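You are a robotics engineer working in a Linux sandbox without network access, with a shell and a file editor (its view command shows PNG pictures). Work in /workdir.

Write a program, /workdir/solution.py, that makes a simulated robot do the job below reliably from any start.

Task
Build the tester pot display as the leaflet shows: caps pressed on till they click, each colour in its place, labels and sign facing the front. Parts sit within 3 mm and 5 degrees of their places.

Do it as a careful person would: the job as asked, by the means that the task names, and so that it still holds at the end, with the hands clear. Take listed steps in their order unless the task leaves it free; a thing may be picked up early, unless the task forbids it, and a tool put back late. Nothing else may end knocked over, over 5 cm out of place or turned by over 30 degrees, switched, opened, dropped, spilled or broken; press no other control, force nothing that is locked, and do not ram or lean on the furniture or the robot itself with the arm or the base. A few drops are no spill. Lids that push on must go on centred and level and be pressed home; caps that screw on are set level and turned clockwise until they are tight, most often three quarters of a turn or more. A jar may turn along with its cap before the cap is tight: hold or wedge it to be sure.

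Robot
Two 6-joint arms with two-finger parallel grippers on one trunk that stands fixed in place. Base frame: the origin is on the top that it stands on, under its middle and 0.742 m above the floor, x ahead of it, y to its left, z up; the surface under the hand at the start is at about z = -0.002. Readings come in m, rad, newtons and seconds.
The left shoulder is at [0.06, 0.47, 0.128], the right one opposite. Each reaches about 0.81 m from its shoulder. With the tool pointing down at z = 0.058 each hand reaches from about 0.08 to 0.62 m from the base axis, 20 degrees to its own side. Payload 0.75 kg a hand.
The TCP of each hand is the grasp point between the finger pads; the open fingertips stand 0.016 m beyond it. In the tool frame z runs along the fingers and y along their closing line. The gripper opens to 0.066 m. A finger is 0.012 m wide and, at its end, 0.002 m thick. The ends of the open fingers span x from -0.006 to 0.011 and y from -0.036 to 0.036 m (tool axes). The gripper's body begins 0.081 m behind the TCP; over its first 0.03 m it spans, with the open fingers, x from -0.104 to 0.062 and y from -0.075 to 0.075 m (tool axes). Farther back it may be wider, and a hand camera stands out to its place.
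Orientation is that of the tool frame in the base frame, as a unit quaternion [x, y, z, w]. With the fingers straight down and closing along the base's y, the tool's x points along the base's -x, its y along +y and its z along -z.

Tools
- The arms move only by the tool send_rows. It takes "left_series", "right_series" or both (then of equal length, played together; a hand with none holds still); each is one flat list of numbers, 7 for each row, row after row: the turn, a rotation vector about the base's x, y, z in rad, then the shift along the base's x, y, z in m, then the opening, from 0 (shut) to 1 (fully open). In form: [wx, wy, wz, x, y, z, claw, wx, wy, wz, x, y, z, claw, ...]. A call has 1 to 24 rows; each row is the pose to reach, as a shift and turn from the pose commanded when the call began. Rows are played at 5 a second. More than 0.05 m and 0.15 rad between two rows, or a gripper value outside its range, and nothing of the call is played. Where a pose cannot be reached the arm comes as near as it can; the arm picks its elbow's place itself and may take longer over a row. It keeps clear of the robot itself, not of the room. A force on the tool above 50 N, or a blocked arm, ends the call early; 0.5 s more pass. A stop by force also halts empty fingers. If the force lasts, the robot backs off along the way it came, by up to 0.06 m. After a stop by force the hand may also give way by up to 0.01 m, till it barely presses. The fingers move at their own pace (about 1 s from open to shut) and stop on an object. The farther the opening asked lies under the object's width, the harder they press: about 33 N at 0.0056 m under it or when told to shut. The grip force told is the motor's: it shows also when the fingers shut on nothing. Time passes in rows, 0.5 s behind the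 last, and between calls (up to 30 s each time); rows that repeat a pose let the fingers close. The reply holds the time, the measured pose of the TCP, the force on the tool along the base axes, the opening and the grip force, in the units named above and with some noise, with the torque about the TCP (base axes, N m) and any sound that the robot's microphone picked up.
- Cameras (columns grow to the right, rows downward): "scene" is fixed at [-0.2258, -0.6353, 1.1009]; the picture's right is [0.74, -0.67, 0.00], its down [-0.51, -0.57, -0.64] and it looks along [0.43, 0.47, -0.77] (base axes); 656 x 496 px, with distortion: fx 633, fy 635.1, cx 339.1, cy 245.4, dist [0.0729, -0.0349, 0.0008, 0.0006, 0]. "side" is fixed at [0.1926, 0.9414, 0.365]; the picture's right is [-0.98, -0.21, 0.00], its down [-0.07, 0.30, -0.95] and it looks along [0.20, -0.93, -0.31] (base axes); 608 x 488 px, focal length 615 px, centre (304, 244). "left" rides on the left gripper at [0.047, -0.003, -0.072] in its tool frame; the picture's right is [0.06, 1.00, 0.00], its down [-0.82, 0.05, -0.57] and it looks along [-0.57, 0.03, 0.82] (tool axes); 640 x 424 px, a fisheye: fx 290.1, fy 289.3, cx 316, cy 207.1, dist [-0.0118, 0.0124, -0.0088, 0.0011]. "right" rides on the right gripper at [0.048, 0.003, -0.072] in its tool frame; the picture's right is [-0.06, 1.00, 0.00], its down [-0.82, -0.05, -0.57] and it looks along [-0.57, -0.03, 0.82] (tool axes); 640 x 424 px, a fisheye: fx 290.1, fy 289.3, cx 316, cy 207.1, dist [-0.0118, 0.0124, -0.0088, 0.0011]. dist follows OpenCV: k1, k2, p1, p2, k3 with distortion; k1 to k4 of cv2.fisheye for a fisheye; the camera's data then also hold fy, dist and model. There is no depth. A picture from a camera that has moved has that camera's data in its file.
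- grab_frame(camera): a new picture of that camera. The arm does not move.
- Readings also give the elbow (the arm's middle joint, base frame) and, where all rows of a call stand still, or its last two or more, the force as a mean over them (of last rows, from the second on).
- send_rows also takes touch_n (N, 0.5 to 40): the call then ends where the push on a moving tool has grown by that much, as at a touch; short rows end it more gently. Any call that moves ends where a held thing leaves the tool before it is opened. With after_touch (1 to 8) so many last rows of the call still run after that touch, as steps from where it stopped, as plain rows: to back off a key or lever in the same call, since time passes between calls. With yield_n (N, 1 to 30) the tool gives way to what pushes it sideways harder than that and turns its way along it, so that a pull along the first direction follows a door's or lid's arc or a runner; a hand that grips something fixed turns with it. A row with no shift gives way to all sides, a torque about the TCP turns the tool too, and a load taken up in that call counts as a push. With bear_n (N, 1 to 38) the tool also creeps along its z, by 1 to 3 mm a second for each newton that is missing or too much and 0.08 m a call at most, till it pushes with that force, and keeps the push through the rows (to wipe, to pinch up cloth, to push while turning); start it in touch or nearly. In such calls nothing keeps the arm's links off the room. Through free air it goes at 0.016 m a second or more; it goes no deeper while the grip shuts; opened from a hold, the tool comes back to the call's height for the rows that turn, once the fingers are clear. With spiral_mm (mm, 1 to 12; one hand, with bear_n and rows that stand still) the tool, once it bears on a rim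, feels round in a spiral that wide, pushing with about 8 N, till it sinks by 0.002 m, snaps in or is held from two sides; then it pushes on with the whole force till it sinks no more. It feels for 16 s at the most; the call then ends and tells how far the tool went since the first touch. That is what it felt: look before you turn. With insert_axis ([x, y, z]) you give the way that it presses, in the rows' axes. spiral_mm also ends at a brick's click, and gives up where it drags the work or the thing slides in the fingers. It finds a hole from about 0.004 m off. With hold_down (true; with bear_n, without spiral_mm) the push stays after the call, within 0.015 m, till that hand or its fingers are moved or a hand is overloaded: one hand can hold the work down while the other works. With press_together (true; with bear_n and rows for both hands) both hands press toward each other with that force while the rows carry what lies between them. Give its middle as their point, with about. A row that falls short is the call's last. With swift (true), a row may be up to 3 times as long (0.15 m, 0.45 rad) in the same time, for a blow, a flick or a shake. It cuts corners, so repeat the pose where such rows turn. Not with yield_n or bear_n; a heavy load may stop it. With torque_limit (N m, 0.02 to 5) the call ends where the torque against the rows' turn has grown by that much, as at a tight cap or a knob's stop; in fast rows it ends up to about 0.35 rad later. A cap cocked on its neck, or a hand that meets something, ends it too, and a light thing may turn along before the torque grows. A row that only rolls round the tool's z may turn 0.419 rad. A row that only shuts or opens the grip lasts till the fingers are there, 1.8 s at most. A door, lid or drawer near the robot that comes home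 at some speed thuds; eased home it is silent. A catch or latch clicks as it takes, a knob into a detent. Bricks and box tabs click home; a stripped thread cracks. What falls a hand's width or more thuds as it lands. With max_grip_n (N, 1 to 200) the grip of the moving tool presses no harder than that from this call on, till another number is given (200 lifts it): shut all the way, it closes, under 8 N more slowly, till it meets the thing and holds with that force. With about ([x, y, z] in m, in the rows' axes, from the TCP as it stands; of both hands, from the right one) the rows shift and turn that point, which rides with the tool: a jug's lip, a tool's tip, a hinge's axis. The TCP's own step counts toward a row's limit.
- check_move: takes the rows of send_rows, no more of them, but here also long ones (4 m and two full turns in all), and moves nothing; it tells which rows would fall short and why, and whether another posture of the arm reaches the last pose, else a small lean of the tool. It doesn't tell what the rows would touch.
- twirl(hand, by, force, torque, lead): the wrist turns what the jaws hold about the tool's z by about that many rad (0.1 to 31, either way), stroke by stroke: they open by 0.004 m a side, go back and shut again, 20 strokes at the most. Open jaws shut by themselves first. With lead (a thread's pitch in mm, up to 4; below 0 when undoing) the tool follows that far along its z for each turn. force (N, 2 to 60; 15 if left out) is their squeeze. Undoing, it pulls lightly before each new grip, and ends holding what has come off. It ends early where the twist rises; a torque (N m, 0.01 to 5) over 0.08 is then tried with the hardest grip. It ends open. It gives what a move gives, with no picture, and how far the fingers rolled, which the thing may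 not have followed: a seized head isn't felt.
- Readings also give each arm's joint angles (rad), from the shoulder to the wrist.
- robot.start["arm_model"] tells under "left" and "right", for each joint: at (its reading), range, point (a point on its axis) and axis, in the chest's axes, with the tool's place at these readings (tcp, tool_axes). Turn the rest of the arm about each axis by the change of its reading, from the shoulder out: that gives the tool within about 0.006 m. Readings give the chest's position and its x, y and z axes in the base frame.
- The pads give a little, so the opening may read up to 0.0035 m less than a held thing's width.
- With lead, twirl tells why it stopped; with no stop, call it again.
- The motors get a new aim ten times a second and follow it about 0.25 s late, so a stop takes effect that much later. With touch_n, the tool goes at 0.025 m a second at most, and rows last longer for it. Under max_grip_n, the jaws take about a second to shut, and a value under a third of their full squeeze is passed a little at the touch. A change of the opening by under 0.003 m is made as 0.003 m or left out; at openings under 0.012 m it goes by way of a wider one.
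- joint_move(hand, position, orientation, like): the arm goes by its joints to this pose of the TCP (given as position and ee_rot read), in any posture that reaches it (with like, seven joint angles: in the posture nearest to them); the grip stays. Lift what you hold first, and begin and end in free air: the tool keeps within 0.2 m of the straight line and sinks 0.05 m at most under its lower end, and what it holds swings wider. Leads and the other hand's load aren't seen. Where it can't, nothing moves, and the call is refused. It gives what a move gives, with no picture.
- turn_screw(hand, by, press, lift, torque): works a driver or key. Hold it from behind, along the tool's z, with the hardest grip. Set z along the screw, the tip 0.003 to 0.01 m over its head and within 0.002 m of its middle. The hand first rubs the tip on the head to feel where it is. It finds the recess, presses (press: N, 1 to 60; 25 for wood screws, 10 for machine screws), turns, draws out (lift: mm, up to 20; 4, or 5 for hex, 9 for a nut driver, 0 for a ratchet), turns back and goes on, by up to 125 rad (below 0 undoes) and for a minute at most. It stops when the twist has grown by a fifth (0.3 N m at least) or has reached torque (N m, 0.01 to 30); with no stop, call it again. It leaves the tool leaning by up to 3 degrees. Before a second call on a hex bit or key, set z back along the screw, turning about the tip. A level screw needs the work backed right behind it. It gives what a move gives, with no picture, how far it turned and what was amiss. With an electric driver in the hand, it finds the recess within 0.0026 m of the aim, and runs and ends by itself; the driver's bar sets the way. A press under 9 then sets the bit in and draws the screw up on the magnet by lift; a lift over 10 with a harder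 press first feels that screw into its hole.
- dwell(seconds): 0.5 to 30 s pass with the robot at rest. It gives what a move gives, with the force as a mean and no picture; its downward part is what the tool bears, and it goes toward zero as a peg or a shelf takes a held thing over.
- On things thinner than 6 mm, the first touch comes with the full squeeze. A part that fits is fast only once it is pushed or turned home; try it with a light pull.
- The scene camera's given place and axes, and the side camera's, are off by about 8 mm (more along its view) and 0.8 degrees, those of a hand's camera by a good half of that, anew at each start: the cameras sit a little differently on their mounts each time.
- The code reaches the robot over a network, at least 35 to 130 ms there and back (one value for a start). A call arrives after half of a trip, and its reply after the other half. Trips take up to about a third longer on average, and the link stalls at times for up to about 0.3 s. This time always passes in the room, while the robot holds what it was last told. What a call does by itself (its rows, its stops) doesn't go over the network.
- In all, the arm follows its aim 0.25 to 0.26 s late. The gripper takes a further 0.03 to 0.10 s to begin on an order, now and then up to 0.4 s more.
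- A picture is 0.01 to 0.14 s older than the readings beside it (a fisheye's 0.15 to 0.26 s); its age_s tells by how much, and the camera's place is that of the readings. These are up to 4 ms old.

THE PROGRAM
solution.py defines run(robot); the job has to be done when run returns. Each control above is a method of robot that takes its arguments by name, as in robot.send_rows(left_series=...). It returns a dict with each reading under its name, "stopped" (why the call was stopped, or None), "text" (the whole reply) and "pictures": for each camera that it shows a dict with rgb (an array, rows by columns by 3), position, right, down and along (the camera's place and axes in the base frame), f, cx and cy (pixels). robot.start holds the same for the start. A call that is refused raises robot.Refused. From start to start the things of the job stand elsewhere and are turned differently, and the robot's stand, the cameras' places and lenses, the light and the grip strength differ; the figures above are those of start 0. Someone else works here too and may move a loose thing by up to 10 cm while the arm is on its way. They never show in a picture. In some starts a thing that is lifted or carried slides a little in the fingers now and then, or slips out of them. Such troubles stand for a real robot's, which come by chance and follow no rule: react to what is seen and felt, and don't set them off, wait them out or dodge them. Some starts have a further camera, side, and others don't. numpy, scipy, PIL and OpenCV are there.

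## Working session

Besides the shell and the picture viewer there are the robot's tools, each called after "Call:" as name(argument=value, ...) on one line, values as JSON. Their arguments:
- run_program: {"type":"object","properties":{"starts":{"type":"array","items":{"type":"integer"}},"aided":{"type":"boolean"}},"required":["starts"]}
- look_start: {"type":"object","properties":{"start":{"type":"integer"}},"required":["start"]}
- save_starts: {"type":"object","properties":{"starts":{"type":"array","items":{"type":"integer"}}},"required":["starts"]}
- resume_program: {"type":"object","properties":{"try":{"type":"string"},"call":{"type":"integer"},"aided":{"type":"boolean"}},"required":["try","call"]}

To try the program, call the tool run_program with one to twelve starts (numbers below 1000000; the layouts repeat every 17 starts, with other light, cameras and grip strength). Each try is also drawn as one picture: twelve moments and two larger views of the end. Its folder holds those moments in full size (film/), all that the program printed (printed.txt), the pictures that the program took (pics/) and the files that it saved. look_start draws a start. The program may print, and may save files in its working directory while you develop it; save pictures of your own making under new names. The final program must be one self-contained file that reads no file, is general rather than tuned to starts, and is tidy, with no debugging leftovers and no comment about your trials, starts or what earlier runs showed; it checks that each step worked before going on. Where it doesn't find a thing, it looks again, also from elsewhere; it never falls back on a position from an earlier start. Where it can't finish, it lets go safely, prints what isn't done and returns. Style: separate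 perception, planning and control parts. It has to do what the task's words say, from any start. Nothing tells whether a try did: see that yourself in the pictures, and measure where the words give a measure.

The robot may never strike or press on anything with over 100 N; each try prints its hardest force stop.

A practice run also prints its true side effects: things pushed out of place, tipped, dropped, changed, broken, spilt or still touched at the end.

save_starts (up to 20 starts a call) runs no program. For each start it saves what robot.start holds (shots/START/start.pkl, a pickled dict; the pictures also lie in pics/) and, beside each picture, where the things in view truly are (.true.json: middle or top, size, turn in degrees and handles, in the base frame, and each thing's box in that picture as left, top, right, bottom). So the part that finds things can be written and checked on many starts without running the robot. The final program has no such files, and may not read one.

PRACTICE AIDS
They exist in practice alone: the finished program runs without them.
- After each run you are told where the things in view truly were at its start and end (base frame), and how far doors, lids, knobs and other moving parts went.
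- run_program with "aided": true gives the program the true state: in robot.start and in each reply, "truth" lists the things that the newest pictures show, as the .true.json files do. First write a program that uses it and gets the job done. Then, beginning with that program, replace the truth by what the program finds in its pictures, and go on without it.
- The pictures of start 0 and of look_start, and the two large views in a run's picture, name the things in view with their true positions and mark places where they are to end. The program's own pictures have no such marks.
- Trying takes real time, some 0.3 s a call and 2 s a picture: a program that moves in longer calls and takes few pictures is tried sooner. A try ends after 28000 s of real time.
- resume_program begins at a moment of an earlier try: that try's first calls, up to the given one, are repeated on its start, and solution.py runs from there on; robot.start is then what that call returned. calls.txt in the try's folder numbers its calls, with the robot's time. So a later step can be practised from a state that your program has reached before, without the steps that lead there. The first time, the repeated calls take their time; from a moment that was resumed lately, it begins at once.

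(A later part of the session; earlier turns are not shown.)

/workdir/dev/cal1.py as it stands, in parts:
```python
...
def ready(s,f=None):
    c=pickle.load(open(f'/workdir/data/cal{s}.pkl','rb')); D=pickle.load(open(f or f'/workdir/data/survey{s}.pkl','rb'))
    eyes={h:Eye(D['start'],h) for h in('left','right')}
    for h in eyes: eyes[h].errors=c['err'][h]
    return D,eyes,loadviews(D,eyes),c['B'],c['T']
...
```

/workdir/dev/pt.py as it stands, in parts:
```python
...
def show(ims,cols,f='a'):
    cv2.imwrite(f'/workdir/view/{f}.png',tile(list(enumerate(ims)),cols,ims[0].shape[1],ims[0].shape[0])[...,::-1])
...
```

```bash
cd /workdir && cat src/25_kit.py src/30_view.py
```

```text
# ======================================================================================
# The kit and the hand (each thing's frame lies in the middle of its underside; -y is its front)
# ======================================================================================

BASE_SIZE = (270 * MM, 186 * MM, 26 * MM)
RECESS_RADIUS, SOCKET_RADIUS = 22.1 * MM, 10.35 * MM
PITCH, FRONT_ROW = 64 * MM, -61 * MM
SHORT_SOCKET, LONG_SOCKET = (105 * MM, 3 * MM), (73 * MM, 67 * MM)


def row_of(count):
    return (np.arange(count) - (count - 1) / 2) * PITCH


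def base_shape():
    shape = Shape(tone=-1, spacing=5 * MM)
    length, width, height = BASE_SIZE
    shape.add_box(length, width, 0, height, foot=False)
    for x in row_of(4):
        shape.circle(RECESS_RADIUS, height, x, FRONT_ROW, sunk=True)
    for (x, y), sign in itertools.product((SHORT_SOCKET, LONG_SOCKET), (-1, 1)):
        shape.circle(SOCKET_RADIUS, height, sign * x, y, sunk=True)
    return shape


def finger_shape(gap):
    """The two straight edges of each finger that the hand's own camera sees against the room."""
    shape = Shape(spacing=1.5 * MM)
    toward_camera = (1, 0, 0)
    for sign in (-1, 1):
        outer = (np.array([[8.86, 2.66, 14], [17.34, 21.22, -28]]) * MM + [0, gap / 2, 0]) * [1, sign, 1]
        inner = (np.array([[-2.17, 0.22, 14], [-20.25, 5.31, -36]]) * MM + [0, gap / 2, 0]) * [1, sign, 1]
        shape.line(*outer, toward_camera, toward_camera, darker=(0, -sign, 0))
        shape.line(*inner, toward_camera, toward_camera, darker=(0, sign, 0))
    return shape


def finger_hulls(gap):
    """Corners of convex pieces that together cover the fingers, in the tool frame."""
    blade = [(8.5, 0, 16.5), (8.5, 2, 16.5), (-1.3, 0, 16.5), (-1.3, 2, 16.5), (20, 5.5, -38), (19.5, 25.5, -38),
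             (-34, 8, -70), (-34, 33, -70), (10, 8, -62), (10, 33, -62)]
    angles = np.linspace(0, 2 * np.pi, 14, endpoint=False)
    knuckle = [(14.5 + 13.5 * np.cos(a), y, -52.5 + 14.5 * np.sin(a)) for a in angles for y in (6.5, 32)]
    carriage = list(itertools.product((-34, 16), (12, 42), (-85, -58)))
    rail = list(itertools.product((-25, 20), (-40, 45), (-95, -78)))
    return [(np.array(piece) * MM + [0, gap / 2, 0]) * [1, sign, 1]
            for piece in (blade, knuckle, carriage, rail) for sign in (-1, 1)]


def arm_solids(linkage, joints, with_hand=True):
    upper, fore, tool = linkage.frames(joints)
    elbow, wrist = fore[:3, 3], carry(tool, [0, 0, -linkage.HAND])
    solids = (drum(65 * MM, -0.02, 0.16, *linkage.shoulder[:2])
              + rod(linkage.shoulder, carry(upper, [0, 0, 0.32]), 35 * MM) + rod(elbow, wrist, 42 * MM))
    if with_hand:
        solids += (box([-0.03, -0.07, -0.085], [0.03, 0.07, 0.018]) + box([-0.04, -0.08, -0.23], [0.065, 0.08, -0.06])
                   + box([-0.11, -0.03, -0.16], [0, 0.03, -0.08])).at(tool)
    return solids


# ======================================================================================
# Perception: pictures and edge fits
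# ======================================================================================

class Lens:
    """The fisheye of a hand camera."""

    FIELD = 62 * DEG

    def __init__(self, picture):
        self.focal = np.array([picture["f"], picture.get("fy", picture["f"])])
        self.centre = np.array([picture["cx"], picture["cy"]])
        self.distortion = np.array(picture["dist"], float)[:4]
        self.height, self.width = picture["rgb"].shape[:2]
        self.rays = self.ray(np.dstack(np.meshgrid(np.arange(self.width), np.arange(self.height))))
        self.rays = self.rays.astype(np.float32)

    def _stretch(self, angle):
        square, (a, b, c, d) = np.minimum(angle * angle, 2.5), self.distortion.tolist()
        return 1 + square * (a + square * (b + square * (c + square * d)))

    def project(self, points):
        across = np.sqrt(points[..., 0] ** 2 + points[..., 1] ** 2) + 1e-9
        angle = np.arctan2(across, points[..., 2])
        scale = angle * self._stretch(angle) / across
        return points[..., :2] * scale[..., None] * self.focal.astype(points.dtype) + self.centre.astype(points.dtype)

    def ray(self, pixels):
        flat = (pixels - self.centre) / self.focal
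        angle = radius = np.linalg.norm(flat, axis=-1, keepdims=True) + 1e-9
        for _ in range(5):
            angle = radius / self._stretch(angle)
        return np.concatenate([flat / radius * np.sin(angle), np.cos(angle)], -1)

    def covered(self, corners, margin):
        """Pixels behind the convex hull of some points of the camera's frame."""
        corners = unit(corners)
        front = unit(corners.mean(0))
        right = unit(np.cross([0, 1, 0], front))
        flat = corners @ np.c_[right, np.cross(front, right)] / np.maximum(corners @ front, 0.02)[:, None]
        hull = corners[cv2.convexHull(flat.astype(np.float32), returnPoints=False)[:, 0]]
        walls = unit(np.cross(hull, np.roll(hull, 1, 0)))
        walls *= np.sign(walls @ front)[:, None]
        inside = (self.rays[::2, ::2] @ walls.T.astype(np.float32)).min(-1) > -margin
        return cv2.resize(inside.astype(np.uint8), (self.width, self.height)) > 0


def sample(image, pixels, outside=0):
    """Values of an image at an array of pixel places."""
    flat = np.asarray(pixels, np.float32).reshape(-1, 2)
    count = len(flat)
    rows = np.resize(flat, (count // 1024 + 1, 1024, 2)) if count else np.zeros((1, 1024, 2), np.float32)
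    values = cv2.remap(image, rows, None, cv2.INTER_LINEAR, borderValue=outside)
    return values.reshape((-1,) + image.shape[2:])[:count].reshape(np.shape(pixels)[:-1] + image.shape[2:])


@dataclass(eq=False)
class View:
    """One picture of a hand camera, with the arm's state at that moment."""
    side: str
    lens: Lens
    rgb: np.ndarray
    read_joints: np.ndarray
    gap: float
    pose: np.ndarray = None
    tool: np.ndarray = None
    clear: np.ndarray = None
    screens: Solids = field(default_factory=Solids)

    @property
    def eye(self):
        return self.pose[:3, 3]

    def project(self, points):
        pose = self.pose.astype(points.dtype)
        return self.lens.project((points - pose[:3, 3]) @ pose[:3, :3])

    def shows(self, points, others=None):
        """Which points are in the picture, with nothing in front of them."""
        seen = sample(self.clear, self.project(points)) > 254
        screens = self.screens if others is None else self.screens + others
        seen[seen] = ~screens.hide(self.eye, points[seen])
        return seen


class EdgeEvidence:
    """Where a picture has edges close to those of a shape at a given pose."""

    CHOICES = 3

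    def __init__(self, shape, pose, view, others, reach):
        points, pieces, darker = shape.outline(carry(invert(pose), view.eye))
        seen = view.shows(carry(pose, points), others)
        points, pieces, darker = points[seen], pieces[seen], darker[seen]
        moved = view.project(carry(pose, points + 1e-4 * np.r_[np.zeros((1, 3)), np.eye(3)][:, None]))
        self.pixels, slopes = moved[0], (moved[1:] - moved[0]) / 1e-4
        along = np.einsum("nk,kni->ni", pieces, slopes)
        self.normals = unit(along)[:, ::-1] * [1, -1]
        pull = np.einsum("kni,ni->nk", slopes, self.normals)
        self.jacobian = np.c_[pull, np.cross(points, pull)]
        self.weights = np.minimum(np.linalg.norm(along, axis=1) / 4, 1)
        self.offsets, self.strengths = self._search(view, np.sign((pull * darker).sum(1)), reach)

    def _search(self, view, darker, reach):
        steps = np.arange(-reach - 2, reach + 2.1, 0.5)
        lines = self.pixels[:, None] + steps[:, None] * self.normals[:, None]
        beside = 1.2 * (self.normals[:, ::-1] * [1, -1])[:, None]
        profile = sum(sample(view.rgb, lines + k * beside).astype(np.float32) for k in (-1, 0, 1)) / 3
        profile = (profile[:, :-2] + profile[:, 1:-1] + profile[:, 2:]) / 3
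        change = profile[:, 4:] - profile[:, :-4]
        grey = change.mean(-1)
        size = np.sqrt(grey ** 2 + 1.5 * ((change - grey[..., None]) ** 2).sum(-1))
        size = np.where(darker[:, None] * grey > 0, 0.15 * size, size)
        usable = sample(view.clear, lines[:, 4:-4]) > 254
        before, peak, after = size[:, :-2], size[:, 1:-1], size[:, 2:]
        floor = 2.5 + 0.035 * profile[:, 3:-3].mean(-1)
        strength = np.where((peak >= before) & (peak > after) & usable, peak ** 2 / (peak ** 2 + floor ** 2), 0)
        strength *= np.sqrt(peak / (peak.max(1, keepdims=True, initial=0) + 1e-6))
        place = steps[4:-4] + 0.25 * (before - after) / np.minimum(before - 2 * peak + after, -1e-6)
        best = np.argsort(-strength, 1)[:, :self.CHOICES]
        strength = np.take_along_axis(strength, best, 1)
        return np.where(strength > 0, np.take_along_axis(place, best, 1), 0), strength

    def match(self, twist, spread):
        """For each sample, how far the likeliest edge lies from it and how much that counts."""
        misses = self.offsets - (self.jacobian @ twist)[:, None]
        trust = self.strengths / (1 + (misses / spread) ** 2) ** 2
        rows, best = np.arange(len(misses)), trust.argmax(1)
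        return misses[rows, best], trust[rows, best] * self.weights

    def equations(self, twist, spread, wobble):
        """Normal equations of the pose, loosened by how much the camera's own pose may wobble."""
        misses, trust = self.match(twist, spread)
        weighted = self.jacobian.T * trust / max(0.5 * spread, 0.7) ** 2
        matrix = weighted @ self.jacobian
        loosen = np.linalg.inv(np.eye(6) + matrix * wobble ** 2)
        return loosen @ matrix, loosen @ (weighted @ misses)


@dataclass
class Fit:
    pose: np.ndarray
    information: np.ndarray
    support: float
    amount: float

    def spread(self, point=(0, 0, 0)):
        """Uncertainty of a point of the thing, along the thing's axes."""
        lever = np.c_[np.eye(3), np.cross(np.eye(3), point).T]
        return np.sqrt(np.diag(lever @ np.linalg.inv(self.information + np.eye(6)) @ lever.T))


def freedom(x, y, z, about_x, about_y, about_z):
    """How far a pose may be off, in millimetres and degrees."""
    return np.array([x * MM, y * MM, z * MM, about_x * DEG, about_y * DEG, about_z * DEG])


def fit_pose(shape, pose, views, leeway, others=None, reaches=(8, 4, 2), expected=None, frame=None,
             wobble=freedom(0.25, 0.25, 0.25, 0.1, 0.1, 0.1)):
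    """Move a shape onto the edges in some pictures.

    `leeway` tells how far it may be from the expected pose, along the axes of `frame`
    (by default its own). The fit's support is the share of its visible edges that were found.
    """
    expected = pose if expected is None else expected
    frame = expected if frame is None else frame
    for reach in reaches:
        evidence = [EdgeEvidence(shape, pose, view, others, reach) for view in views]
        evidence = [each for each in evidence if len(each.weights) > 3]
        local = invert(frame) @ pose
        adjoint = np.kron(np.eye(2), local[:3, :3])
        adjoint[:3, 3:] = np.cross(local[:3, 3], local[:3, :3].T).T
        prior = adjoint / leeway[:, None]
        strayed = to_twist(invert(frame) @ pose @ invert(expected) @ frame) / leeway
        twist, information = np.zeros(6), np.zeros((6, 6))
        for spread in np.geomspace(reach, max(0.4 * reach, 1.2), 5):
            terms = [each.equations(twist, spread, wobble) for each in evidence]
            information = sum((matrix for matrix, _ in terms), np.zeros((6, 6)))
            pull = sum(vector for _, vector in terms) - prior.T @ (strayed + prior @ twist)
            twist = twist + np.linalg.solve(information + prior.T @ prior, pull)
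        pose = pose @ from_twist(twist)
    amount = sum(each.weights.sum() for each in evidence)
    found = sum(each.match(twist, 2.0)[1].sum() for each in evidence)
    return Fit(pose, (information + information.T) / 2, found / (amount + 3), amount)


def edge_field(view, blur):
    """Edge directions as doubled angles, weighted by how clear each edge is, and blurred."""
    image = cv2.GaussianBlur(view.rgb.astype(np.float32), (0, 0), 0.9)
    grey = image.mean(2, keepdims=True)
    channels = np.dstack([grey, 1.2 * (image - grey)])
    dx, dy = (cv2.Sobel(channels, cv2.CV_32F, a, b, scale=0.25) for a, b in ((1, 0), (0, 1)))
    xx, yy, xy = (dx * dx).sum(2), (dy * dy).sum(2), (dx * dy).sum(2)
    energy = xx + yy
    ridge = energy / (cv2.dilate(energy, np.ones((5, 5))) + 1e-6)
    scale = ridge * (view.clear > 0) / (energy + (2.5 + 0.035 * grey[..., 0]) ** 2)
    return cv2.GaussianBlur(np.dstack([(xx - yy) * scale, 2 * xy * scale]), (0, 0), blur) * max(1, 0.8 * blur)


def edge_scores(shape, poses, views, blur, round_thing=False, samples=40):
    """How well the edges of a shape agree with the pictures, for many poses at once."""
    found, possible = np.zeros(len(poses)), np.zeros(len(poses))
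    middle = shape.edges[:, 0].mean(0)
    centres = carry(poses, middle[None])[:, 0]
    for view in views:
        pixels = view.project(centres)
        index = np.flatnonzero((np.abs(pixels - view.lens.centre) < view.lens.centre + 30).all(1))
        if not len(index):
            continue
        grain, placed = edge_field(view, blur), poses[index]
        eyes = np.einsum("nij,ni->nj", placed[:, :3, :3], view.eye - centres[index])
        if round_thing:
            placed = placed @ turn(2, np.arctan2(eyes[:, 1], eyes[:, 0]))
            eyes = np.c_[np.hypot(eyes[:, 0], eyes[:, 1]), 0 * index, eyes[:, 2]]
        groups = np.round(unit(eyes) * 3.5) @ [1, 16, 256]
        placed = (invert(view.pose) @ placed).astype(np.float32)
        for group in np.unique(groups):
            members = np.flatnonzero(groups == group)
            points, pieces, _ = shape.outline(middle + np.median(eyes[members], 0))
            pick = np.unique(np.linspace(0, len(points) - 1, samples).astype(int))[:len(points)]
            ends = np.r_[points[pick], points[pick] + 0.3 * pieces[pick]].astype(np.float32)
            for chunk in np.array_split(members, len(members) // 3000 + 1):
                start, end = np.split(view.lens.project(carry(placed[chunk], ends)), 2, axis=1)
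                dx, dy = np.moveaxis(end - start, -1, 0)
                square, value = dx * dx + dy * dy + 1e-9, sample(grain, start)
                weight = np.minimum(np.sqrt(square), 1.5) * (sample(view.clear, start) > 254)
                agreement = (value[..., 0] * (dy * dy - dx * dx) - 2 * value[..., 1] * dx * dy) / square
                found[index[chunk]] += (weight * agreement).sum(1)
                possible[index[chunk]] += weight.sum(1)
    return found / (possible + 0.4 * samples)


def grid(*spans):
    """All combinations of values from -limit to limit, for (limit, step) pairs."""
    axes = [np.arange(-round(limit / step), round(limit / step) + 1) * step for limit, step in spans]
    return [axis.ravel() for axis in np.meshgrid(*axes, indexing="ij")]
```

```bash
cd /workdir && cat src/35_calibration.py src/60_arm.py dev/lab2.py dev/cal1.py dev/pt.py dev/load.py
```

```text
# ======================================================================================
# Perception: calibration of the arms and their cameras
# ======================================================================================

def pose_of(picture):
    axes = np.array([picture["right"], picture["down"], picture["along"]], float).T
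    left, _, right = np.linalg.svd(axes)
    return make_pose(left @ right, picture["position"])


def tool_reading(reading, side):
    return make_pose(Rotation.from_quat(reading[side + "_ee_rot"]).as_matrix(), reading[side + "_position"])


class Eye:
    """A hand camera, with the errors of its arm: joint readings (6), camera mount (6), stand (5)."""

    STEADY = freedom(0.25, 0.1, 0.5, 0.1, 0.1, 0.2)
    LIKELY_ERRORS = np.r_[np.array([1, 1, 1, 2.5, 2.5, 2.5]) * DEG, freedom(4, 4, 7, 0.5, 0.5, 0.5),
                          freedom(4, 4, 2, 0.5, 0.5, 0)[:5]]

    def __init__(self, start, side):
        self.side, self.stated_linkage = side, Linkage(side)
        picture = start["pictures"][side]
        self.lens = Lens(picture)
        self.stated_mount = invert(tool_reading(start, side)) @ pose_of(picture)
        self.errors = np.zeros(17)
        self.disc = np.uint8(self.lens.rays[..., 2] > np.cos(Lens.FIELD)) * 255
        self.masks = {}

    @property
    def offsets(self):
        return self.errors[:6]

    @property
    def mount(self):
        return self.stated_mount @ from_twist(self.errors[6:12])

    @property
    def linkage(self):
        return Linkage(self.side, self.errors[12:])

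    def clear_of_fingers(self, gap):
        key = (round(gap / MM), *np.round(self.errors[6:9] / MM))
        if key not in self.masks:
            self.masks = dict(list(self.masks.items())[-12:])
            self.masks[key] = self.disc.copy()
            for hull in finger_hulls(gap):
                self.masks[key][self.lens.covered(carry(invert(self.mount), hull), 0.014)] = 0
        return self.masks[key]

    def view(self, picture, gap, screens):
        joints = self.stated_linkage.solve(pose_of(picture) @ invert(self.stated_mount))
        screens = screens + arm_solids(self.linkage, joints, with_hand=False)
        return self.place(View(self.side, self.lens, np.asarray(picture["rgb"]), joints, gap, screens=screens))

    def place(self, view):
        """Give a view the camera pose that follows from the errors known so far."""
        view.tool = self.linkage.tool(view.read_joints + self.offsets)
        view.pose = view.tool @ self.mount
        view.clear = self.clear_of_fingers(view.gap)
        return view

    def sight_fingers(self, views, search=False):
        """Fit the fingers' edges in pictures of one opening; gives their pose in the camera's frame."""
        mount, shape, pose = self.mount, finger_shape(views[0].gap), np.eye(4)
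        close_ups = [View(self.side, self.lens, view.rgb, None, view.gap, mount, clear=self.disc) for view in views]
        if search:
            trials = shift(*grid((12 * MM, 2 * MM), (12 * MM, 2 * MM), (22 * MM, 2 * MM)))
            pose = trials[edge_scores(shape, trials, close_ups, blur=5, samples=60).argmax()]
        fit = fit_pose(shape, pose, close_ups, freedom(6, 6, 10, 0.6, 0.6, 0.6), reaches=(14, 8, 4, 2),
                       expected=np.eye(4), frame=mount, wobble=self.STEADY * np.sqrt(len(views)))
        if search:
            self.errors[6:12] = to_twist(invert(self.stated_mount) @ invert(fit.pose) @ mount)
        fit.pose = invert(mount) @ fit.pose
        return fit


def whitening(information):
    values, vectors = np.linalg.eigh(information)
    return np.sqrt(np.maximum(values, 0))[:, None] * vectors.T


def calibrate(eyes, finger_fits, base_fits, base):
    """Find the errors of both arms, and the base's pose, that explain what the cameras saw.

    finger_fits holds (side, fit) and base_fits (view, fit), each fit in its camera's frame.
    """
    sightings = finger_fits + [(view.side, fit) for view, fit in base_fits]
    weights = np.array([whitening(fit.information) for _, fit in sightings])
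    seen = invert(np.array([fit.pose for _, fit in sightings]))
    sides = np.array([side for side, _ in sightings])
    joints = np.array([view.read_joints for view, _ in base_fits])
    count = len(finger_fits)

    def residuals(values):
        expected = np.zeros_like(seen)
        for eye, errors in zip(eyes.values(), values[4:].reshape(2, -1)):
            eye.errors = errors.copy()
            in_tool = invert(eye.linkage.tool(joints + eye.offsets)) @ base @ shift(*values[:3]) @ turn(2, values[3])
            mine = sides == eye.side
            expected[mine] = invert(eye.mount) @ np.r_[np.tile(np.eye(4), (count, 1, 1)), in_tool][mine]
        miss = seen @ expected
        miss = np.einsum("nij,nj->ni", weights, np.c_[miss[:, :3, 3], Rotation.from_matrix(miss[:, :3, :3]).as_rotvec()])
        miss /= (1 + (miss ** 2).sum(1, keepdims=True) / 16) ** 0.3
        return np.r_[miss.ravel(), values[4:] / np.tile(Eye.LIKELY_ERRORS, 2)]

    guess = np.concatenate([np.zeros(4)] + [eye.errors for eye in eyes.values()])
    values = least_squares(residuals, guess, x_scale=0.01, max_nfev=15).x
    misses = np.linalg.norm(residuals(values)[:6 * len(sightings)].reshape(-1, 6), axis=1)
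    return base @ shift(*values[:3]) @ turn(2, values[3]), misses[count:]


# ======================================================================================
# Control: one arm
# ======================================================================================

class Arm:
    """Moves one arm along joint paths, making up for its calibration errors and joint friction."""

    FULL_GAP = 66 * MM
    ROWS_PER_CALL = 24

    def __init__(self, robot, side):
        self.robot, self.side = robot, side
        self.linkage = Linkage(side)
        self.reading = robot.start
        self.offsets = np.zeros(6)
        self.aim = None
        self.opening = 1.0
        self.held = None
        self.sounds = []

    # ---- what the arm reports

    @property
    def read_tool(self):
        rotation = Rotation.from_quat(self.reading[self.side + "_ee_rot"]).as_matrix()
        return make_pose(rotation, self.reading[self.side + "_position"])

    @property
    def joints(self):
        return self.linkage.solve(self.read_tool) + self.offsets

    @property
    def tool(self):
        return self.linkage.tool(self.joints)

    @property
    def gap(self):
        return self.reading[self.side + "_finger_gap"]

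    # ---- commands

    def anchor(self):
        """Give an absolute aim, so that later rows, which are relative, start from a known one."""
        tool = self.read_tool
        self.reading = self.robot.joint_move(
            hand=self.side, position=tool[:3, 3].tolist(),
            orientation=Rotation.from_matrix(tool[:3, :3]).as_quat().tolist(),
            like=list(self.reading[self.side + "_joint angles"]))
        self.aim = self.linkage.solve(tool)

    def play(self, aims, openings=None, **options):
        """Send joint aims as rows."""
        aims = np.asarray(aims)
        openings = np.full(len(aims), self.opening) if openings is None else np.asarray(openings)
        for first in range(0, len(aims), self.ROWS_PER_CALL):
            chunk = slice(first, first + self.ROWS_PER_CALL)
            origin, tools = self.linkage.tool(self.aim), self.linkage.tool(aims[chunk])
            turns = Rotation.from_matrix(tools[:, :3, :3] @ origin[:3, :3].T).as_rotvec()
            rows = np.c_[turns, tools[:, :3, 3] - origin[:3, 3], openings[chunk]]
            self.reading = self.robot.send_rows(**{self.side + "_series": rows.ravel().tolist()}, **options)
            self.aim, self.opening = aims[chunk][-1], float(openings[chunk][-1])
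            self.sounds.append(self.reading["text"])
            if self.reading["stopped"]:
                raise Setback(f"the {self.side} arm was stopped: {self.reading['stopped']}")

    def slack(self, joints):
        """Middle and half width of the band round its aim in which friction lets each joint rest."""
        load = self.linkage.weight_torques(joints)
        middle = np.array([0, 4 + 3.6 * load[1], 1.7 * load[2], 17 * load[3], 1 + 5 * load[4], 0])
        half = np.array([3, 10.5 + 1.7 * abs(load[1]), 2.4 * abs(load[2]), 2, 3.5, 3])
        return middle / 1000, half / 1000

    def lead(self, postures, share=0.95):
        """Aims that take the joints through these postures against their friction."""
        aims, aim, last = [], self.aim, self.joints
        for posture in postures:
            middle, half = self.slack(posture)
            move = posture - last
            moving = np.abs(move) > 6e-4
            wanted = posture - self.offsets - middle + share * half * np.sign(move)
            ahead = np.where(move > 0, np.maximum(wanted, aim + move / 2), np.minimum(wanted, aim + move / 2))
            aim, last = np.where(moving, ahead, aim), np.where(moving, posture, last)
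            aims.append(aim)
        return np.array(aims)

    def pace(self, path, speed):
        """Postures, one for each row, that run along a joint path with a soft start and end."""
        path = np.vstack([self.joints, path])
        fine = np.vstack([np.linspace(a, b, 8, endpoint=False) for a, b in zip(path, path[1:])] + [path[-1]])
        tools = self.linkage.tool(fine)
        shifts = np.linalg.norm(np.diff(tools[:, :3, 3], axis=0), axis=1)
        turns = Rotation.from_matrix(tools[1:, :3, :3] @ np.swapaxes(tools[:-1, :3, :3], 1, 2)).magnitude()
        swings = np.abs(np.diff(fine, axis=0)).max(1)
        time = np.r_[0, np.cumsum(np.max([shifts * 5 / speed, turns / 0.125, swings / 0.2], 0) + 1e-9)]
        count = int(np.ceil(time[-1]))
        steps = np.ones(1) if count < 2 else np.r_[0.4, np.ones(count - 1), 0.45, 0.15]
        moments = np.cumsum(steps) / steps.sum() * time[-1]
        return np.stack([np.interp(moments, time, angles) for angles in fine.T], 1)

    def within_limits(self, aims):
        """The same aims, with more rows wherever two lie too far apart for one row."""
        rows, last = [], self.aim
        for aim in aims:
            step = to_twist(invert(self.linkage.tool(last)) @ self.linkage.tool(aim))
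            count = int(max(np.linalg.norm(step[:3]) / 0.048, np.linalg.norm(step[3:]) / 0.145)) + 1
            rows.extend(np.linspace(last, aim, count + 1)[1:])
            last = aim
        return rows

    def follow(self, path, speed=0.2, rest=1):
        aims = self.within_limits(self.lead(self.pace(np.atleast_2d(path), speed)))
        self.play(aims + aims[-1:] * rest)

    def line_to(self, tool, speed=0.06, rest=0):
        path = self.linkage.solve(blend(self.tool, tool, 6))
        self.follow(path, speed, rest)

    def trim(self, tool, point=(0, 0, 0), tolerance=0.3 * MM, tries=4):
        """Bring a point of the tool right over its place, using the wrist, which has least friction."""
        for _ in range(tries):
            now = self.tool
            miss = carry(tool, point) - carry(now, point)
            twist = Rotation.from_matrix(tool[:3, :3] @ now[:3, :3].T).as_rotvec()
            if np.linalg.norm(miss[:2]) < tolerance and abs(twist[2]) < 0.3 * DEG:
                break
            if np.linalg.norm(miss[:2]) > 3 * MM or np.linalg.norm(twist) > 1.5 * DEG:
                self.line_to(tool)
                continue
            weights = np.array([1, 1, 0.02, 0.01, 0.01, 0.1])
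            jacobian = self.linkage.jacobian(self.joints, point)[:, 3:] * weights[:, None]
            step = np.linalg.lstsq(jacobian, np.r_[miss, twist] * weights, rcond=None)[0]
            self.play(self.lead([self.joints + np.r_[0, 0, 0, np.clip(step, -0.03, 0.03)]], share=0.8))

    def set_gap(self, gap, **options):
        opening = float(np.clip(gap / self.FULL_GAP, 0, 1))
        self.play([self.aim] * 3, [opening] * 3, **options)
import sys,pickle,time; sys.path.insert(0,'/workdir/dev')
from load import load; load(globals())
DOWNWARD=np.diag([-1.,1,-1,1])
def tp(x,y,z,yaw,tilt=0,roll=0): return shift(x,y,z)@turn(2,yaw)@turn(1,-tilt)@turn(2,roll)@DOWNWARD
class Lab:
    def __init__(s,robot):
        s.robot=robot; s.A={h:Arm(robot,h) for h in('left','right')}; s.shots=[]
        for a in s.A.values(): a.anchor()
    def go(s,h,T,**k):
        a=s.A[h]; q=a.linkage.solve(T)
        if not a.linkage.allows(q): print('no',h,np.round(q,2)); return False
        a.follow(q,**k); return True
    def shot(s,h,tag=''):
        r=s.robot.grab_frame(camera=h); P=dict(r['pictures'][h])
        P.update(h=h,tag=tag,truth=r.get('truth'),r={g:{k:v for k,v in a.reading.items() if k not in('pictures','arm_model','truth','text')} for g,a in s.A.items()},aim=s.A[h].aim)
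        s.shots.append(P); return P
    def save(s): pickle.dump(dict(shots=s.shots,start=s.robot.start),open('data.pkl','wb'))
from pt import *
import pt
def loadviews(D,eyes):
    V=[]
    for P in D['shots']:
        h=P['h']; o='left' if h=='right' else 'right'
        v=eyes[h].view(P,rd(P,h)[h+'_finger_gap'],arm_solids(Linkage(o),Linkage(o).solve(rtool(rd(P,o),o)))); v.tag=P['tag']; v.truth=P['truth']; v.aim=P.get('aim'); V.append(v)
    return V
def truthpose(t): return shift(t['centre'][0],t['centre'][1],t['foot_top_z'][0])@turn(2,t['yaw']*DEG)
def calib(s,f=None):
    D=pickle.load(open(f or f'/workdir/data/survey{s}.pkl','rb')); eyes={h:Eye(D['start'],h) for h in('left','right')}
    V=loadviews(D,eyes); FF=[]
    for h,e in eyes.items():
        sv=[v for v in V if v.side==h and v.gap>.06]; e.sight_fingers(sv[:5],True)
        FF+=[(h,e.sight_fingers(sv[::3])),(h,e.sight_fingers([v for v in V if v.side==h and v.gap<.03]))]
    T=truthpose([t for t in D['start']['truth'] if t['name']=='display base'][0]); B=T; sh=base_shape()
    for it in range(3):
        BF=[]
        for v in V:
            eyes[v.side].place(v); p=sh.outline(carry(invert(B),v.eye))[0]
            if v.shows(carry(B,p)).sum()<120 or np.linalg.norm(v.eye-B[:3,3])>.42: continue
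            P=B
            if it==0:
                x,y,a=grid((30*MM,3*MM),(30*MM,3*MM),(6*DEG,1.5*DEG)); C=B@shift(x,y)@turn(2,a); P=C[edge_scores(sh,C,[v],3,samples=100).argmax()]
            F=fit_pose(sh,P,[v],freedom(20,20,10,3,3,3) if it<2 else freedom(3,3,3,1,1,1),reaches=(10,6,3,2) if it==0 else (5,3,2))
            if F.support>.45: F.pose=invert(v.pose)@F.pose; BF.append((v,F))
        B,res=calibrate(eyes,FF,BF,B)
    for v in V: eyes[v.side].place(v)
    return D,eyes,V,FF,BF,B,T,res
if __name__=='__main__':
    pt.GAMMA=float(sys.argv[1]); out={}
    for s in map(int,sys.argv[2:]):
        t0=time.time(); D,eyes,V,FF,BF,B,T,res=calib(s)
        print(s,len(BF),'res med %.1f max %.1f'%(np.median(res),res.max()),'vs truth',mmdeg(to_twist(T@invert(shift(*T[:3,3]))@np.eye(4)))[:0],(B[:3,3]-T[:3,3])*1000,'%.1f'%np.degrees(wrap(heading(B)-heading(T))),'L',np.degrees(eyes['left'].offsets),'R',np.degrees(eyes['right'].offsets),'%.0fs'%(time.time()-t0))
        for v in V: v.rgb_=None
        out[s]=dict(err={h:e.errors for h,e in eyes.items()},stated={h:e.stated_mount for h,e in eyes.items()},B=B,T=T,FF=[(h,f.pose,f.information) for h,f in FF],BF=[(v.side,v.read_joints,f.pose,f.information,v.aim) for v,f in BF])
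        pickle.dump(out[s],open(f'/workdir/data/cal{s}.pkl','wb'))
def ready(s,f=None):
    c=pickle.load(open(f'/workdir/data/cal{s}.pkl','rb')); D=pickle.load(open(f or f'/workdir/data/survey{s}.pkl','rb'))
    eyes={h:Eye(D['start'],h) for h in('left','right')}
    for h in eyes: eyes[h].errors=c['err'][h]
    return D,eyes,loadviews(D,eyes),c['B'],c['T']
def thing(D,name,B,T,k=0): return B@invert(T)@truthpose([t for t in D['start']['truth'] if name in t['name']][k])
"""dev helpers for perception"""
import sys,pickle,time; sys.path.insert(0,'/workdir/dev')
from load import load; load(globals())
from scipy.spatial import cKDTree
from mont import tile
np.set_printoptions(linewidth=200,suppress=True,precision=2)
def campose(P):
    u,_,vt=np.linalg.svd(np.array([P['right'],P['down'],P['along']],float).T); return make_pose(u@vt,P['position'])
def rtool(r,h): return make_pose(Rotation.from_quat(r[h+'_ee_rot']).as_matrix(),r[h+'_position'])
def rd(P,h): return P['r'][h] if h in P['r'] else P['r']
def draw(view,shape,pose,others=None,im=None,s=2,col=(255,0,0),gamma=.7):
    if im is None: im=cv2.resize((255*(view.rgb/255.)**gamma).astype(np.uint8),None,fx=s,fy=s,interpolation=cv2.INTER_CUBIC)
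    p,t,_=shape.outline(carry(invert(pose),view.eye)); ok=view.shows(carry(pose,p),others)
    for a,b in zip(view.project(carry(pose,(p-.2*t)[ok])),view.project(carry(pose,(p+.2*t)[ok]))):
        cv2.line(im,tuple(np.int32(((a+.5)*s-.5)*16)),tuple(np.int32(((b+.5)*s-.5)*16)),col,1,cv2.LINE_AA,4)
    return im
def cropat(view,im,X,half,s):
    u=(view.project(np.array(X,float))+.5)*s; return cv2.getRectSubPix(im,(2*half,2*half),tuple(map(float,u)))[::-1,::-1].copy()
def show(ims,cols,f='a'):
    cv2.imwrite(f'/workdir/view/{f}.png',tile(list(enumerate(ims)),cols,ims[0].shape[1],ims[0].shape[0])[...,::-1])
def bundle(make,par,items,poses,leeway,reaches=(6,4,3,2,2,2),wob=freedom(.4,.4,.4,.1,.1,.1),psig=2e-3,fixed=()):
    """items: (pose index, view[,extra args for make]); adjusts shape parameters, poses and per-view wobble"""
    keys=[k for k in par if k not in fixed]; n=len(keys); par=dict(par); p0=dict(par); poses=list(poses); W=np.zeros((len(items),6)); T=np.zeros((len(poses),6))
    N=n+6*len(poses)+6*len(items)
    for reach in reaches:
        rows=[]
        for j,(i,v,*a) in enumerate(items):
            sh=make(par,*a); P=poses[i]@from_twist(T[i]+W[j]); e=EdgeEvidence(sh,P,v,None,reach)
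            if len(e.weights)<4: continue
            eye=carry(invert(P),v.eye); pts,pcs,_=sh.outline(eye); ok=v.shows(carry(P,pts)); pts=pts[ok]; pcs=unit(pcs[ok])
            J=np.zeros((len(pts),N))
            for c,k in enumerate(keys):
                q=make({**par,k:par[k]+5e-5},*a).outline(eye)[0]; d,ix=cKDTree(q).query(pts); D=q[ix]-pts; D-=pcs*(D*pcs).sum(1,keepdims=True)
                J[:,c]=np.where(np.linalg.norm(D,axis=1)<1.6e-4,(D*e.jacobian[:,:3]).sum(1)/5e-5,0)
            J[:,n+6*i:n+6*i+6]=e.jacobian; o=n+6*len(poses)+6*j; J[:,o:o+6]=e.jacobian; rows.append((e,J))
        sig=np.r_[np.full(n,psig),np.tile(leeway,len(poses)),np.tile(wob,len(items))]; cur=np.r_[[par[k]-p0[k] for k in keys],T.ravel(),W.ravel()]
        x=np.zeros(N)
        for sp in np.geomspace(reach,max(.4*reach,1.),5):
            H=np.diag(1/sig**2); b=-(cur+x)/sig**2; res=[]
            for e,J in rows:
                e.jacobian=J; m,t=e.match(x,sp); w=t/max(.5*sp,.7)**2; H=H+(J.T*w)@J; b=b+(J.T*w)@m; res+=list(m[t>.05])
            x=x+np.linalg.solve(H,b)
        for c,k in enumerate(keys): par[k]+=x[c]
        T+=x[n:n+6*len(poses)].reshape(-1,6); W+=x[n+6*len(poses):].reshape(-1,6)
    sd=np.sqrt(np.diag(np.linalg.inv(H)))
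    print(' '.join(f'{k}={par[k]*1000:.2f}({sd[c]*1000:.2f})' for c,k in enumerate(keys)),'med %.2f'%np.median(np.abs(res)))
    return par,[poses[i]@from_twist(T[i]+W[j]) for j,(i,*_) in enumerate(items)],T
def mmdeg(t): return np.r_[t[:3]*1000,np.degrees(t[3:])]
"""exec the src parts into one namespace (as the built file would be)"""
import glob
def load(ns,skip=()):
    for f in sorted(glob.glob('/workdir/src/*.py')):
        if not any(s in f for s in skip): exec(compile(open(f).read(),f,'exec'),ns)
```

View /workdir/start0/pics/000_scene.png

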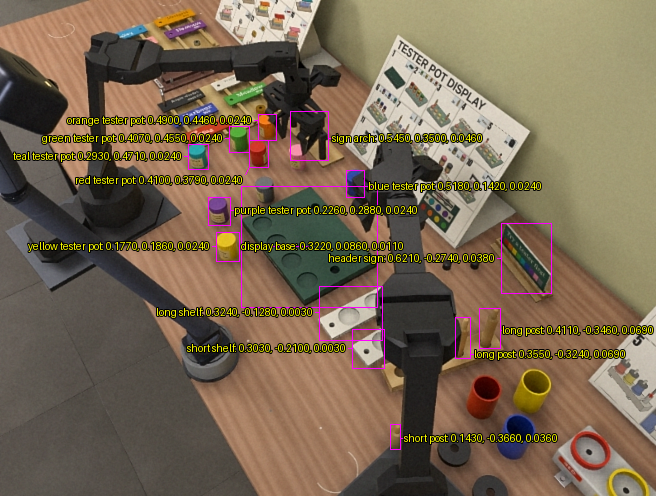

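```bash
cd /workdir && cat dev/dim2.py dev/dim3.py dev/mont.py; sed -n 1,60p view/list.txt; ls shots/0 shots/0/pics
```

```text
from cal1 import *
D0,_,V0,B,T=ready(0); D,eyes,V,_,_=ready(0,'/workdir/runs/008_start0/data.pkl')
def pot(p):
    s=Shape(spacing=2*MM); s.add_drum(p['rb'],0,p['zc'],rims=()); s.circle(p['rf'],p['zf'],face=-1); s.add_drum(p['rc'],p['zc'],.051,rims=()); s.circle(p['rt'],.052); return s
par=dict(rb=.0195,rc=.0205,zc=.038,rf=.0195,zf=0.,rt=.0205)
P=thing(D0,'yellow',B,T); VV=[v for v in V if v.tag=='pot']
x,y=grid((15*MM,MM),(15*MM,MM)); C=P@shift(x,y); P=C[edge_scores(pot(par),C,VV,2,True).argmax()]
p,PS,_=bundle(pot,par,[(0,v) for v in VV],[P],freedom(5,5,1,.3,.3,.1),reaches=(8,5,3,2,2),fixed=('zc',))
ims=[cropat(v,draw(v,pot(p),Q,s=4,gamma=1),carry(Q,[0,0,.026]),320,4) for v,Q in zip(VV,PS)][1:]
a=np.linspace(-np.pi,np.pi,640)[None]-np.pi/2; z=np.linspace(.055,-.003,320)[:,None]
un=[sample(VV[i].rgb,VV[i].project(carry(PS[i],np.stack(np.broadcast_arrays(p['rb']*np.cos(a),p['rb']*np.sin(a),z),-1)))) for i in(2,3)]
ims.append(np.vstack(un))
def post(p):
    s=Shape(spacing=2*MM); s.add_drum(p['r'],0,p['zs'],rims=()); s.circle(p['rf'],p['zf'],face=-1); s.circle(p['rs'],p['zs']);  s.add_drum(p['rp'],p['zs'],.073,rims=()); s.flank(p['rp'],.073,.077,top_radius=p['rt']); s.circle(p['rt'],.077); return s
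par=dict(r=.01,rf=.01,zf=0,zs=.055,rs=.01,rp=.0045,rt=.0025)
P=thing(D0,'short post',B,T,1); VV=[v for v in V if v.tag=='post']
C=P@shift(x,y); P=C[edge_scores(post(par),C,VV,2,True).argmax()]
p,PS,_=bundle(post,par,[(0,v) for v in VV],[P],freedom(5,5,1,.3,.3,.1),reaches=(8,5,3,2,2))
ims+=[cropat(v,draw(v,post(p),Q,s=4,gamma=1),carry(Q,[0,0,.04]),320,4) for v,Q in zip(VV,PS)][1:]
show(ims,3)
from cal1 import *
D0,_,V0,B,T=ready(0); D,eyes,V,_,_=ready(0,'/workdir/runs/008_start0/data.pkl')
x,y=grid((15*MM,MM),(15*MM,MM)); ims=[]
def near(P,d=.3): return [v for v in V+V0 if np.linalg.norm(v.eye-P[:3,3])<d and v.shows(P[None,:3,3]+[0,0,.02])[0]]
def do(mk,par,P,tag,half,s,zc,idx,fixed=(),rnd=False,wide=1,lee=freedom(5,5,.5,.3,.3,2)):
    VV=[v for v in V if v.tag==tag]; VV+=[v for v in near(P) if v not in VV]
    C=P@shift(x*wide,y*wide); P=C[edge_scores(mk(par),C,VV,2,rnd).argmax()]
    p,PS,Tw=bundle(mk,par,[(0,v) for v in VV],[P],lee,reaches=(8,5,3,2,2),fixed=fixed); print(tag,len(VV),PS[0][:3,3]*1000,B[2,3]*1000)
    for i in idx: ims.append(cropat(VV[i],draw(VV[i],mk(p),PS[i],s=s,gamma=.6),carry(PS[i],zc),half,s))
    return PS[0]
def cap(p):
    s=Shape(-1,1.5*MM); s.add_drum(p['r'],0,p['zs'],rims=(-1,)); s.flank(p['r'],p['zs'],p['h'],top_radius=p['rt']); s.circle(p['rt'],p['h']); s.solids+=drum(p['rt'],0,p['h']); return s
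v=[v for v in V if v.tag=='cap'][2]; r=v.pose[:3,:3]@v.lens.ray(np.array([639-(1519-1280),423-(712-424.)])); c=v.eye+r*(B[2,3]+.008-v.eye[2])/r[2]
do(cap,dict(r=.0085,zs=.013,h=.016,rt=.005),shift(c[0],c[1],B[2,3]),'cap',240,7,[0,0,.008],(1,2),rnd=True,lee=freedom(5,5,1,.3,.3,.1))
def shelf(p):
    s=Shape(1,4*MM); s.add_box(p['L'],p['W'],0,.01)
    for k in(-1,0,1): s.circle(p['rr'],.01,k*p['x'],sunk=True)
    for k in(-1,1): s.circle(p['hr'],.01,k*p['hx'],sunk=True)
    return s
do(shelf,dict(L=.242,W=.054,rr=.022,x=.064,hr=.0055,hx=.105),thing(D0,'long shelf',B,T),'shelf',240,4,[-.085,0,.01],(0,1))
def arch(p):
    s=Shape(-1,3*MM); s.add_box(p['L'],p['W'],p['zb'],p['h'])
    for k in(-1,1): s.add_drum(p['r'],0,p['zb'],k*p['x'],rims=(-1,)); s.line([-.07,k*p['sw'],p['h']],[.07,k*p['sw'],p['h']],UP,UP,darker=[0,-k,0]); s.line([k*p['sl'],-.002,p['h']],[k*p['sl'],.002,p['h']],UP,UP,darker=[-k,0,0])
    return s
do(arch,dict(L=.17,W=.019,zb=.064,h=.08,r=.009,x=.073,sw=.003,sl=.078),thing(D0,'arch',B,T),'arch',240,3.5,[.055,0,.045],(0,1,2,3))
def sign(p):
    s=Shape(0,3*MM); s.add_box(p['L'],.004,p['zb'],p['h'],foot=False); return s
do(sign,dict(L=.152,zb=.012,h=.07),thing(D0,'sign',B,T),'sign',240,1.7,[0,0,.03],(0,1,2),fixed=('zb',))
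v=[v for v in V if v.tag=='rack'][1]; ims.append(cropat(v,cv2.resize(v.rgb,None,fx=2,fy=2),carry(thing(D0,'long post',B,T),[0,-.03,.04]),240,2))
show(ims,4)
import pickle, numpy as np, cv2
def tile(ims,cols,w,h):
    rows=(len(ims)+cols-1)//cols
    M=np.zeros((rows*h,cols*w,3),np.uint8)
    for i,(n,im) in enumerate(ims):
        s=min(w/im.shape[1],h/im.shape[0]); r=cv2.resize(im,None,fx=s,fy=s,interpolation=cv2.INTER_AREA)
        r=r[:h,:w]
        M[i//cols*h:i//cols*h+r.shape[0],i%cols*w:i%cols*w+r.shape[1]]=r
        cv2.putText(M,str(n),(i%cols*w+5,i//cols*h+20),0,0.7,(255,255,0),2)
    return M
if __name__=='__main__':
    D={s:pickle.load(open(f'shots/{s}/start.pkl','rb')) for s in range(17)}
    for cam in('scene','side'):
        ims=[(s,d['pictures'][cam]['rgb']) for s,d in D.items() if cam in d['pictures']]
        for k in range(0,len(ims),6):
            cv2.imwrite(f'view/{cam}_{k//6}.png',tile(ims[k:k+6],3,656,496)[...,::-1])
==== start 0 L [0.3777, 0.1808, 0.2161] R [0.33, -0.1287, 0.216]
  cam scene (496, 656, 3) [-0.226 -0.635  1.101] [ 0.43  0.47 -0.77] 633.0 radial [ 0.0729 -0.0349  0.0008  0.0006  0.    ]
  cam right (424, 640, 3) [ 0.283 -0.125  0.288] [ 0.57 -0.04 -0.82] 290.1 fisheye [-0.0118  0.0124 -0.0088  0.0011]
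  cam left (424, 640, 3) [0.332 0.177 0.289] [ 0.57  0.04 -0.82] 290.1 fisheye [-0.0118  0.0124 -0.0088  0.0011]
  cam side (488, 608, 3) [0.193 0.941 0.365] [ 0.2  -0.93 -0.31] 614.8 None None
     blue tester pot [0.518, 0.142, 0.024] [0.041, 0.041, 0.052] -165.0 0 [-0.002, 0.05] {}
     display base [0.322, 0.086, 0.011] [0.27, 0.186, 0.026] -98.0 0 [-0.002, 0.024] {}
     green tester pot [0.407, 0.455, 0.024] [0.041, 0.041, 0.052] -134.0 0 [-0.002, 0.05] {}
     header sign [0.621, -0.274, 0.038] [0.152, 0.004, 0.07] -107.0 0 [0.003, 0.073] {}
     long post [0.355, -0.324, 0.069] [0.02, 0.02, 0.132] -112.0 0 [0.003, 0.135] {}
     long post [0.411, -0.346, 0.069] [0.02, 0.02, 0.132] -112.0 0 [0.003, 0.135] {}
     long shelf [0.324, -0.128, 0.003] [0.242, 0.054, 0.01] 170.0 0 [-0.002, 0.008] {}
     orange tester pot [0.49, 0.446, 0.024] [0.041, 0.041, 0.052] -126.0 0 [-0.002, 0.05] {}
     purple tester pot [0.226, 0.288, 0.024] [0.041, 0.041, 0.052] -66.0 0 [-0.002, 0.05] {}
     red tester pot [0.41, 0.379, 0.024] [0.041, 0.041, 0.052] 64.0 0 [-0.002, 0.05] {}
     short post [0.143, -0.366, 0.036] [0.02, 0.02, 0.077] 31.0 0 [-0.002, 0.075] {}
     short post [0.473, -0.057, 0.036] [0.02, 0.02, 0.077] 98.0 0 [-0.002, 0.075] {}
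     short shelf [0.303, -0.21, 0.003] [0.178, 0.054, 0.01] -8.0 0 [-0.002, 0.008] {}
     sign arch [0.545, 0.35, 0.046] [0.17, 0.019, 0.08] -100.0 0 [0.006, 0.086] {}
     teal tester pot [0.293, 0.471, 0.024] [0.041, 0.041, 0.052] -67.0 0 [-0.002, 0.05] {}
     yellow tester pot [0.177, 0.186, 0.024] [0.041, 0.041, 0.052] -88.0 0 [-0.002, 0.05] {}
==== start 1 L [0.3284, 0.1342, 0.2179] R [0.3351, -0.1141, 0.2164]
  cam scene (496, 656, 3) [-0.609 -1.452  1.533] [ 0.41  0.64 -0.66] 676.9 radial [ 0.0729 -0.0349  0.0008  0.0006  0.    ]
  cam right (424, 640, 3) [ 0.288 -0.11   0.288] [ 0.57 -0.05 -0.82] 290.1 fisheye [-0.0118  0.0124 -0.0088  0.0011]
  cam left (424, 640, 3) [0.282 0.131 0.291] [ 0.57  0.04 -0.82] 290.1 fisheye [-0.0118  0.0124 -0.0088  0.0011]
  cam side (488, 608, 3) [-0.232 -1.075  0.636] [ 0.44  0.8  -0.41] 670.4 None None
     blue tester pot [0.39, 0.178, 0.024] [0.041, 0.041, 0.052] -162.0 0 [-0.002, 0.05] {}
     display base [0.247, 0.014, 0.011] [0.27, 0.186, 0.026] 95.0 0 [-0.002, 0.024] {}
     green tester pot [0.304, 0.392, 0.024] [0.041, 0.041, 0.052] -86.0 0 [-0.002, 0.05] {}
     header sign [0.556, -0.291, 0.038] [0.152, 0.004, 0.07] -93.0 0 [0.003, 0.073] {}
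     long post [0.364, -0.358, 0.069] [0.02, 0.02, 0.132] -89.0 0 [0.003, 0.135] {}
     long post [0.424, -0.357, 0.069] [0.02, 0.02, 0.132] -89.0 0 [0.003, 0.135] {}
     long shelf [0.381, -0.195, 0.003] [0.242, 0.054, 0.01] 0.0 0 [-0.002, 0.008] {}
     orange tester pot [0.379, 0.399, 0.024] [0.041, 0.041, 0.052] -114.0 0 [-0.002, 0.05] {}
     purple tester pot [0.237, 0.246, 0.024] [0.041, 0.041, 0.052] -111.0 0 [-0.002, 0.05] {}
     red tester pot [0.303, 0.326, 0.024] [0.041, 0.041, 0.052] -68.0 0 [-0.002, 0.05] {}
     short post [0.34, -0.421, 0.036] [0.02, 0.02, 0.077] -58.0 0 [-0.002, 0.075] {}
     short post [0.486, -0.404, 0.036] [0.02, 0.02, 0.077] -17.0 0 [-0.002, 0.075] {}
     short shelf [0.114, -0.248, 0.003] [0.178, 0.054, 0.01] 171.0 0 [-0.002, 0.008] {}
     sign arch [0.471, 0.319, 0.046] [0.17, 0.019, 0.08] -89.0 0 [0.006, 0.086] {}
     teal tester pot [0.166, 0.33, 0.024] [0.041, 0.041, 0.052] -81.0 0 [-0.002, 0.05] {}
     yellow tester pot [0.102, 0.173, 0.024] [0.041, 0.041, 0.052] 3.0 0 [-0.002, 0.05] {}
==== start 2 L [0.3533, 0.0317, 0.214] R [0.324, -0.2653, 0.286]
  cam scene (496, 656, 3) [-0.747 -1.569  1.446] [ 0.49  0.64 -0.59] 676.9 radial [ 0.0729 -0.0349  0.0008  0.0006  0.    ]
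  cam right (424, 640, 3) [ 0.277 -0.262  0.358] [ 0.57 -0.04 -0.82] 290.1 fisheye [-0.0118  0.0124 -0.0088  0.0011]
  cam left (424, 640, 3) [0.307 0.028 0.287] [ 0.57  0.05 -0.82] 290.1 fisheye [-0.0118  0.0124 -0.0088  0.0011]
  cam side (488, 608, 3) [-0.584 -1.488  0.622] [ 0.56  0.78 -0.28] 670.4 None None
     blue tester pot [0.422, 0.12, 0.022] [0.041, 0.041, 0.052] -104.0 0 [-0.004, 0.048] {}
     display base [0.372, -0.075, 0.009] [0.27, 0.186, 0.026] -12.0 0 [-0.004, 0.022] {}
     green tester pot [0.362, 0.277, 0.022] [0.041, 0.041, 0.052] -93.0 0 [-0.004, 0.048] {}
     header sign [0.536, -0.446, 0.036] [0.152, 0.004, 0.07] -63.0 0 [0.001, 0.071] {}
     long post [0.326, -0.478, 0.067] [0.02, 0.02, 0.132] -89.0 0 [0.001, 0.133] {}
     long post [0.386, -0.478, 0.067] [0.02, 0.02, 0.132] -89.0 0 [0.001, 0.133] {}
     long shelf [0.376, -0.238, 0.001] [0.242, 0.054, 0.01] 171.0 0 [-0.004, 0.006] {}
     orange tester pot [0.446, 0.269, 0.022] [0.041, 0.041, 0.052] -121.0 0 [-0.004, 0.048] {}
     purple tester pot [0.267, 0.205, 0.022] [0.041, 0.041, 0.052] 47.0 0 [-0.004, 0.048] {}
     red tester pot [0.351, 0.178, 0.022] [0.041, 0.041, 0.052] -94.0 0 [-0.004, 0.048] {}
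     short post [0.185, -0.197, 0.035] [0.02, 0.02, 0.077] -171.0 0 [-0.004, 0.073] {}
     short post [0.494, -0.577, 0.035] [0.02, 0.02, 0.077] 160.0 0 [-0.004, 0.073] {}
     short shelf [0.272, -0.378, 0.001] [0.178, 0.054, 0.01] -7.0 0 [-0.004, 0.006] {}
shots/0:
pics
start.pkl

shots/0/pics:
000_left.json
000_left.png
000_left.true.json
000_right.json
000_right.png
000_right.true.json
000_scene.json
000_scene.png
000_scene.true.json
000_side.json
000_side.png
000_side.true.json
```

```bash
cd /workdir/dev && export OMP_NUM_THREADS=1 && cat > v1.py <<'E'
from cal1 import *
D0,_,V0,B,T=ready(0); D,eyes,V,_,_=ready(0,'/workdir/runs/008_start0/data.pkl')
ims=[cv2.resize(v.rgb[::-1,::-1],None,fx=1,fy=1) for v in V if v.tag in('sign','rack')]+[v.rgb[::-1,::-1] for v in V if v.tag in('arch',)][:2]
print([v.tag for v in V])
show(ims,3)
E
python v1.py
```

```text
['pot', 'pot', 'pot', 'pot', 'arch', 'arch', 'arch', 'arch', 'post', 'post', 'post', 'cap', 'cap', 'cap', 'sign', 'sign', 'sign', 'shelf', 'shelf', 'shelf', 'rack', 'rack']
```

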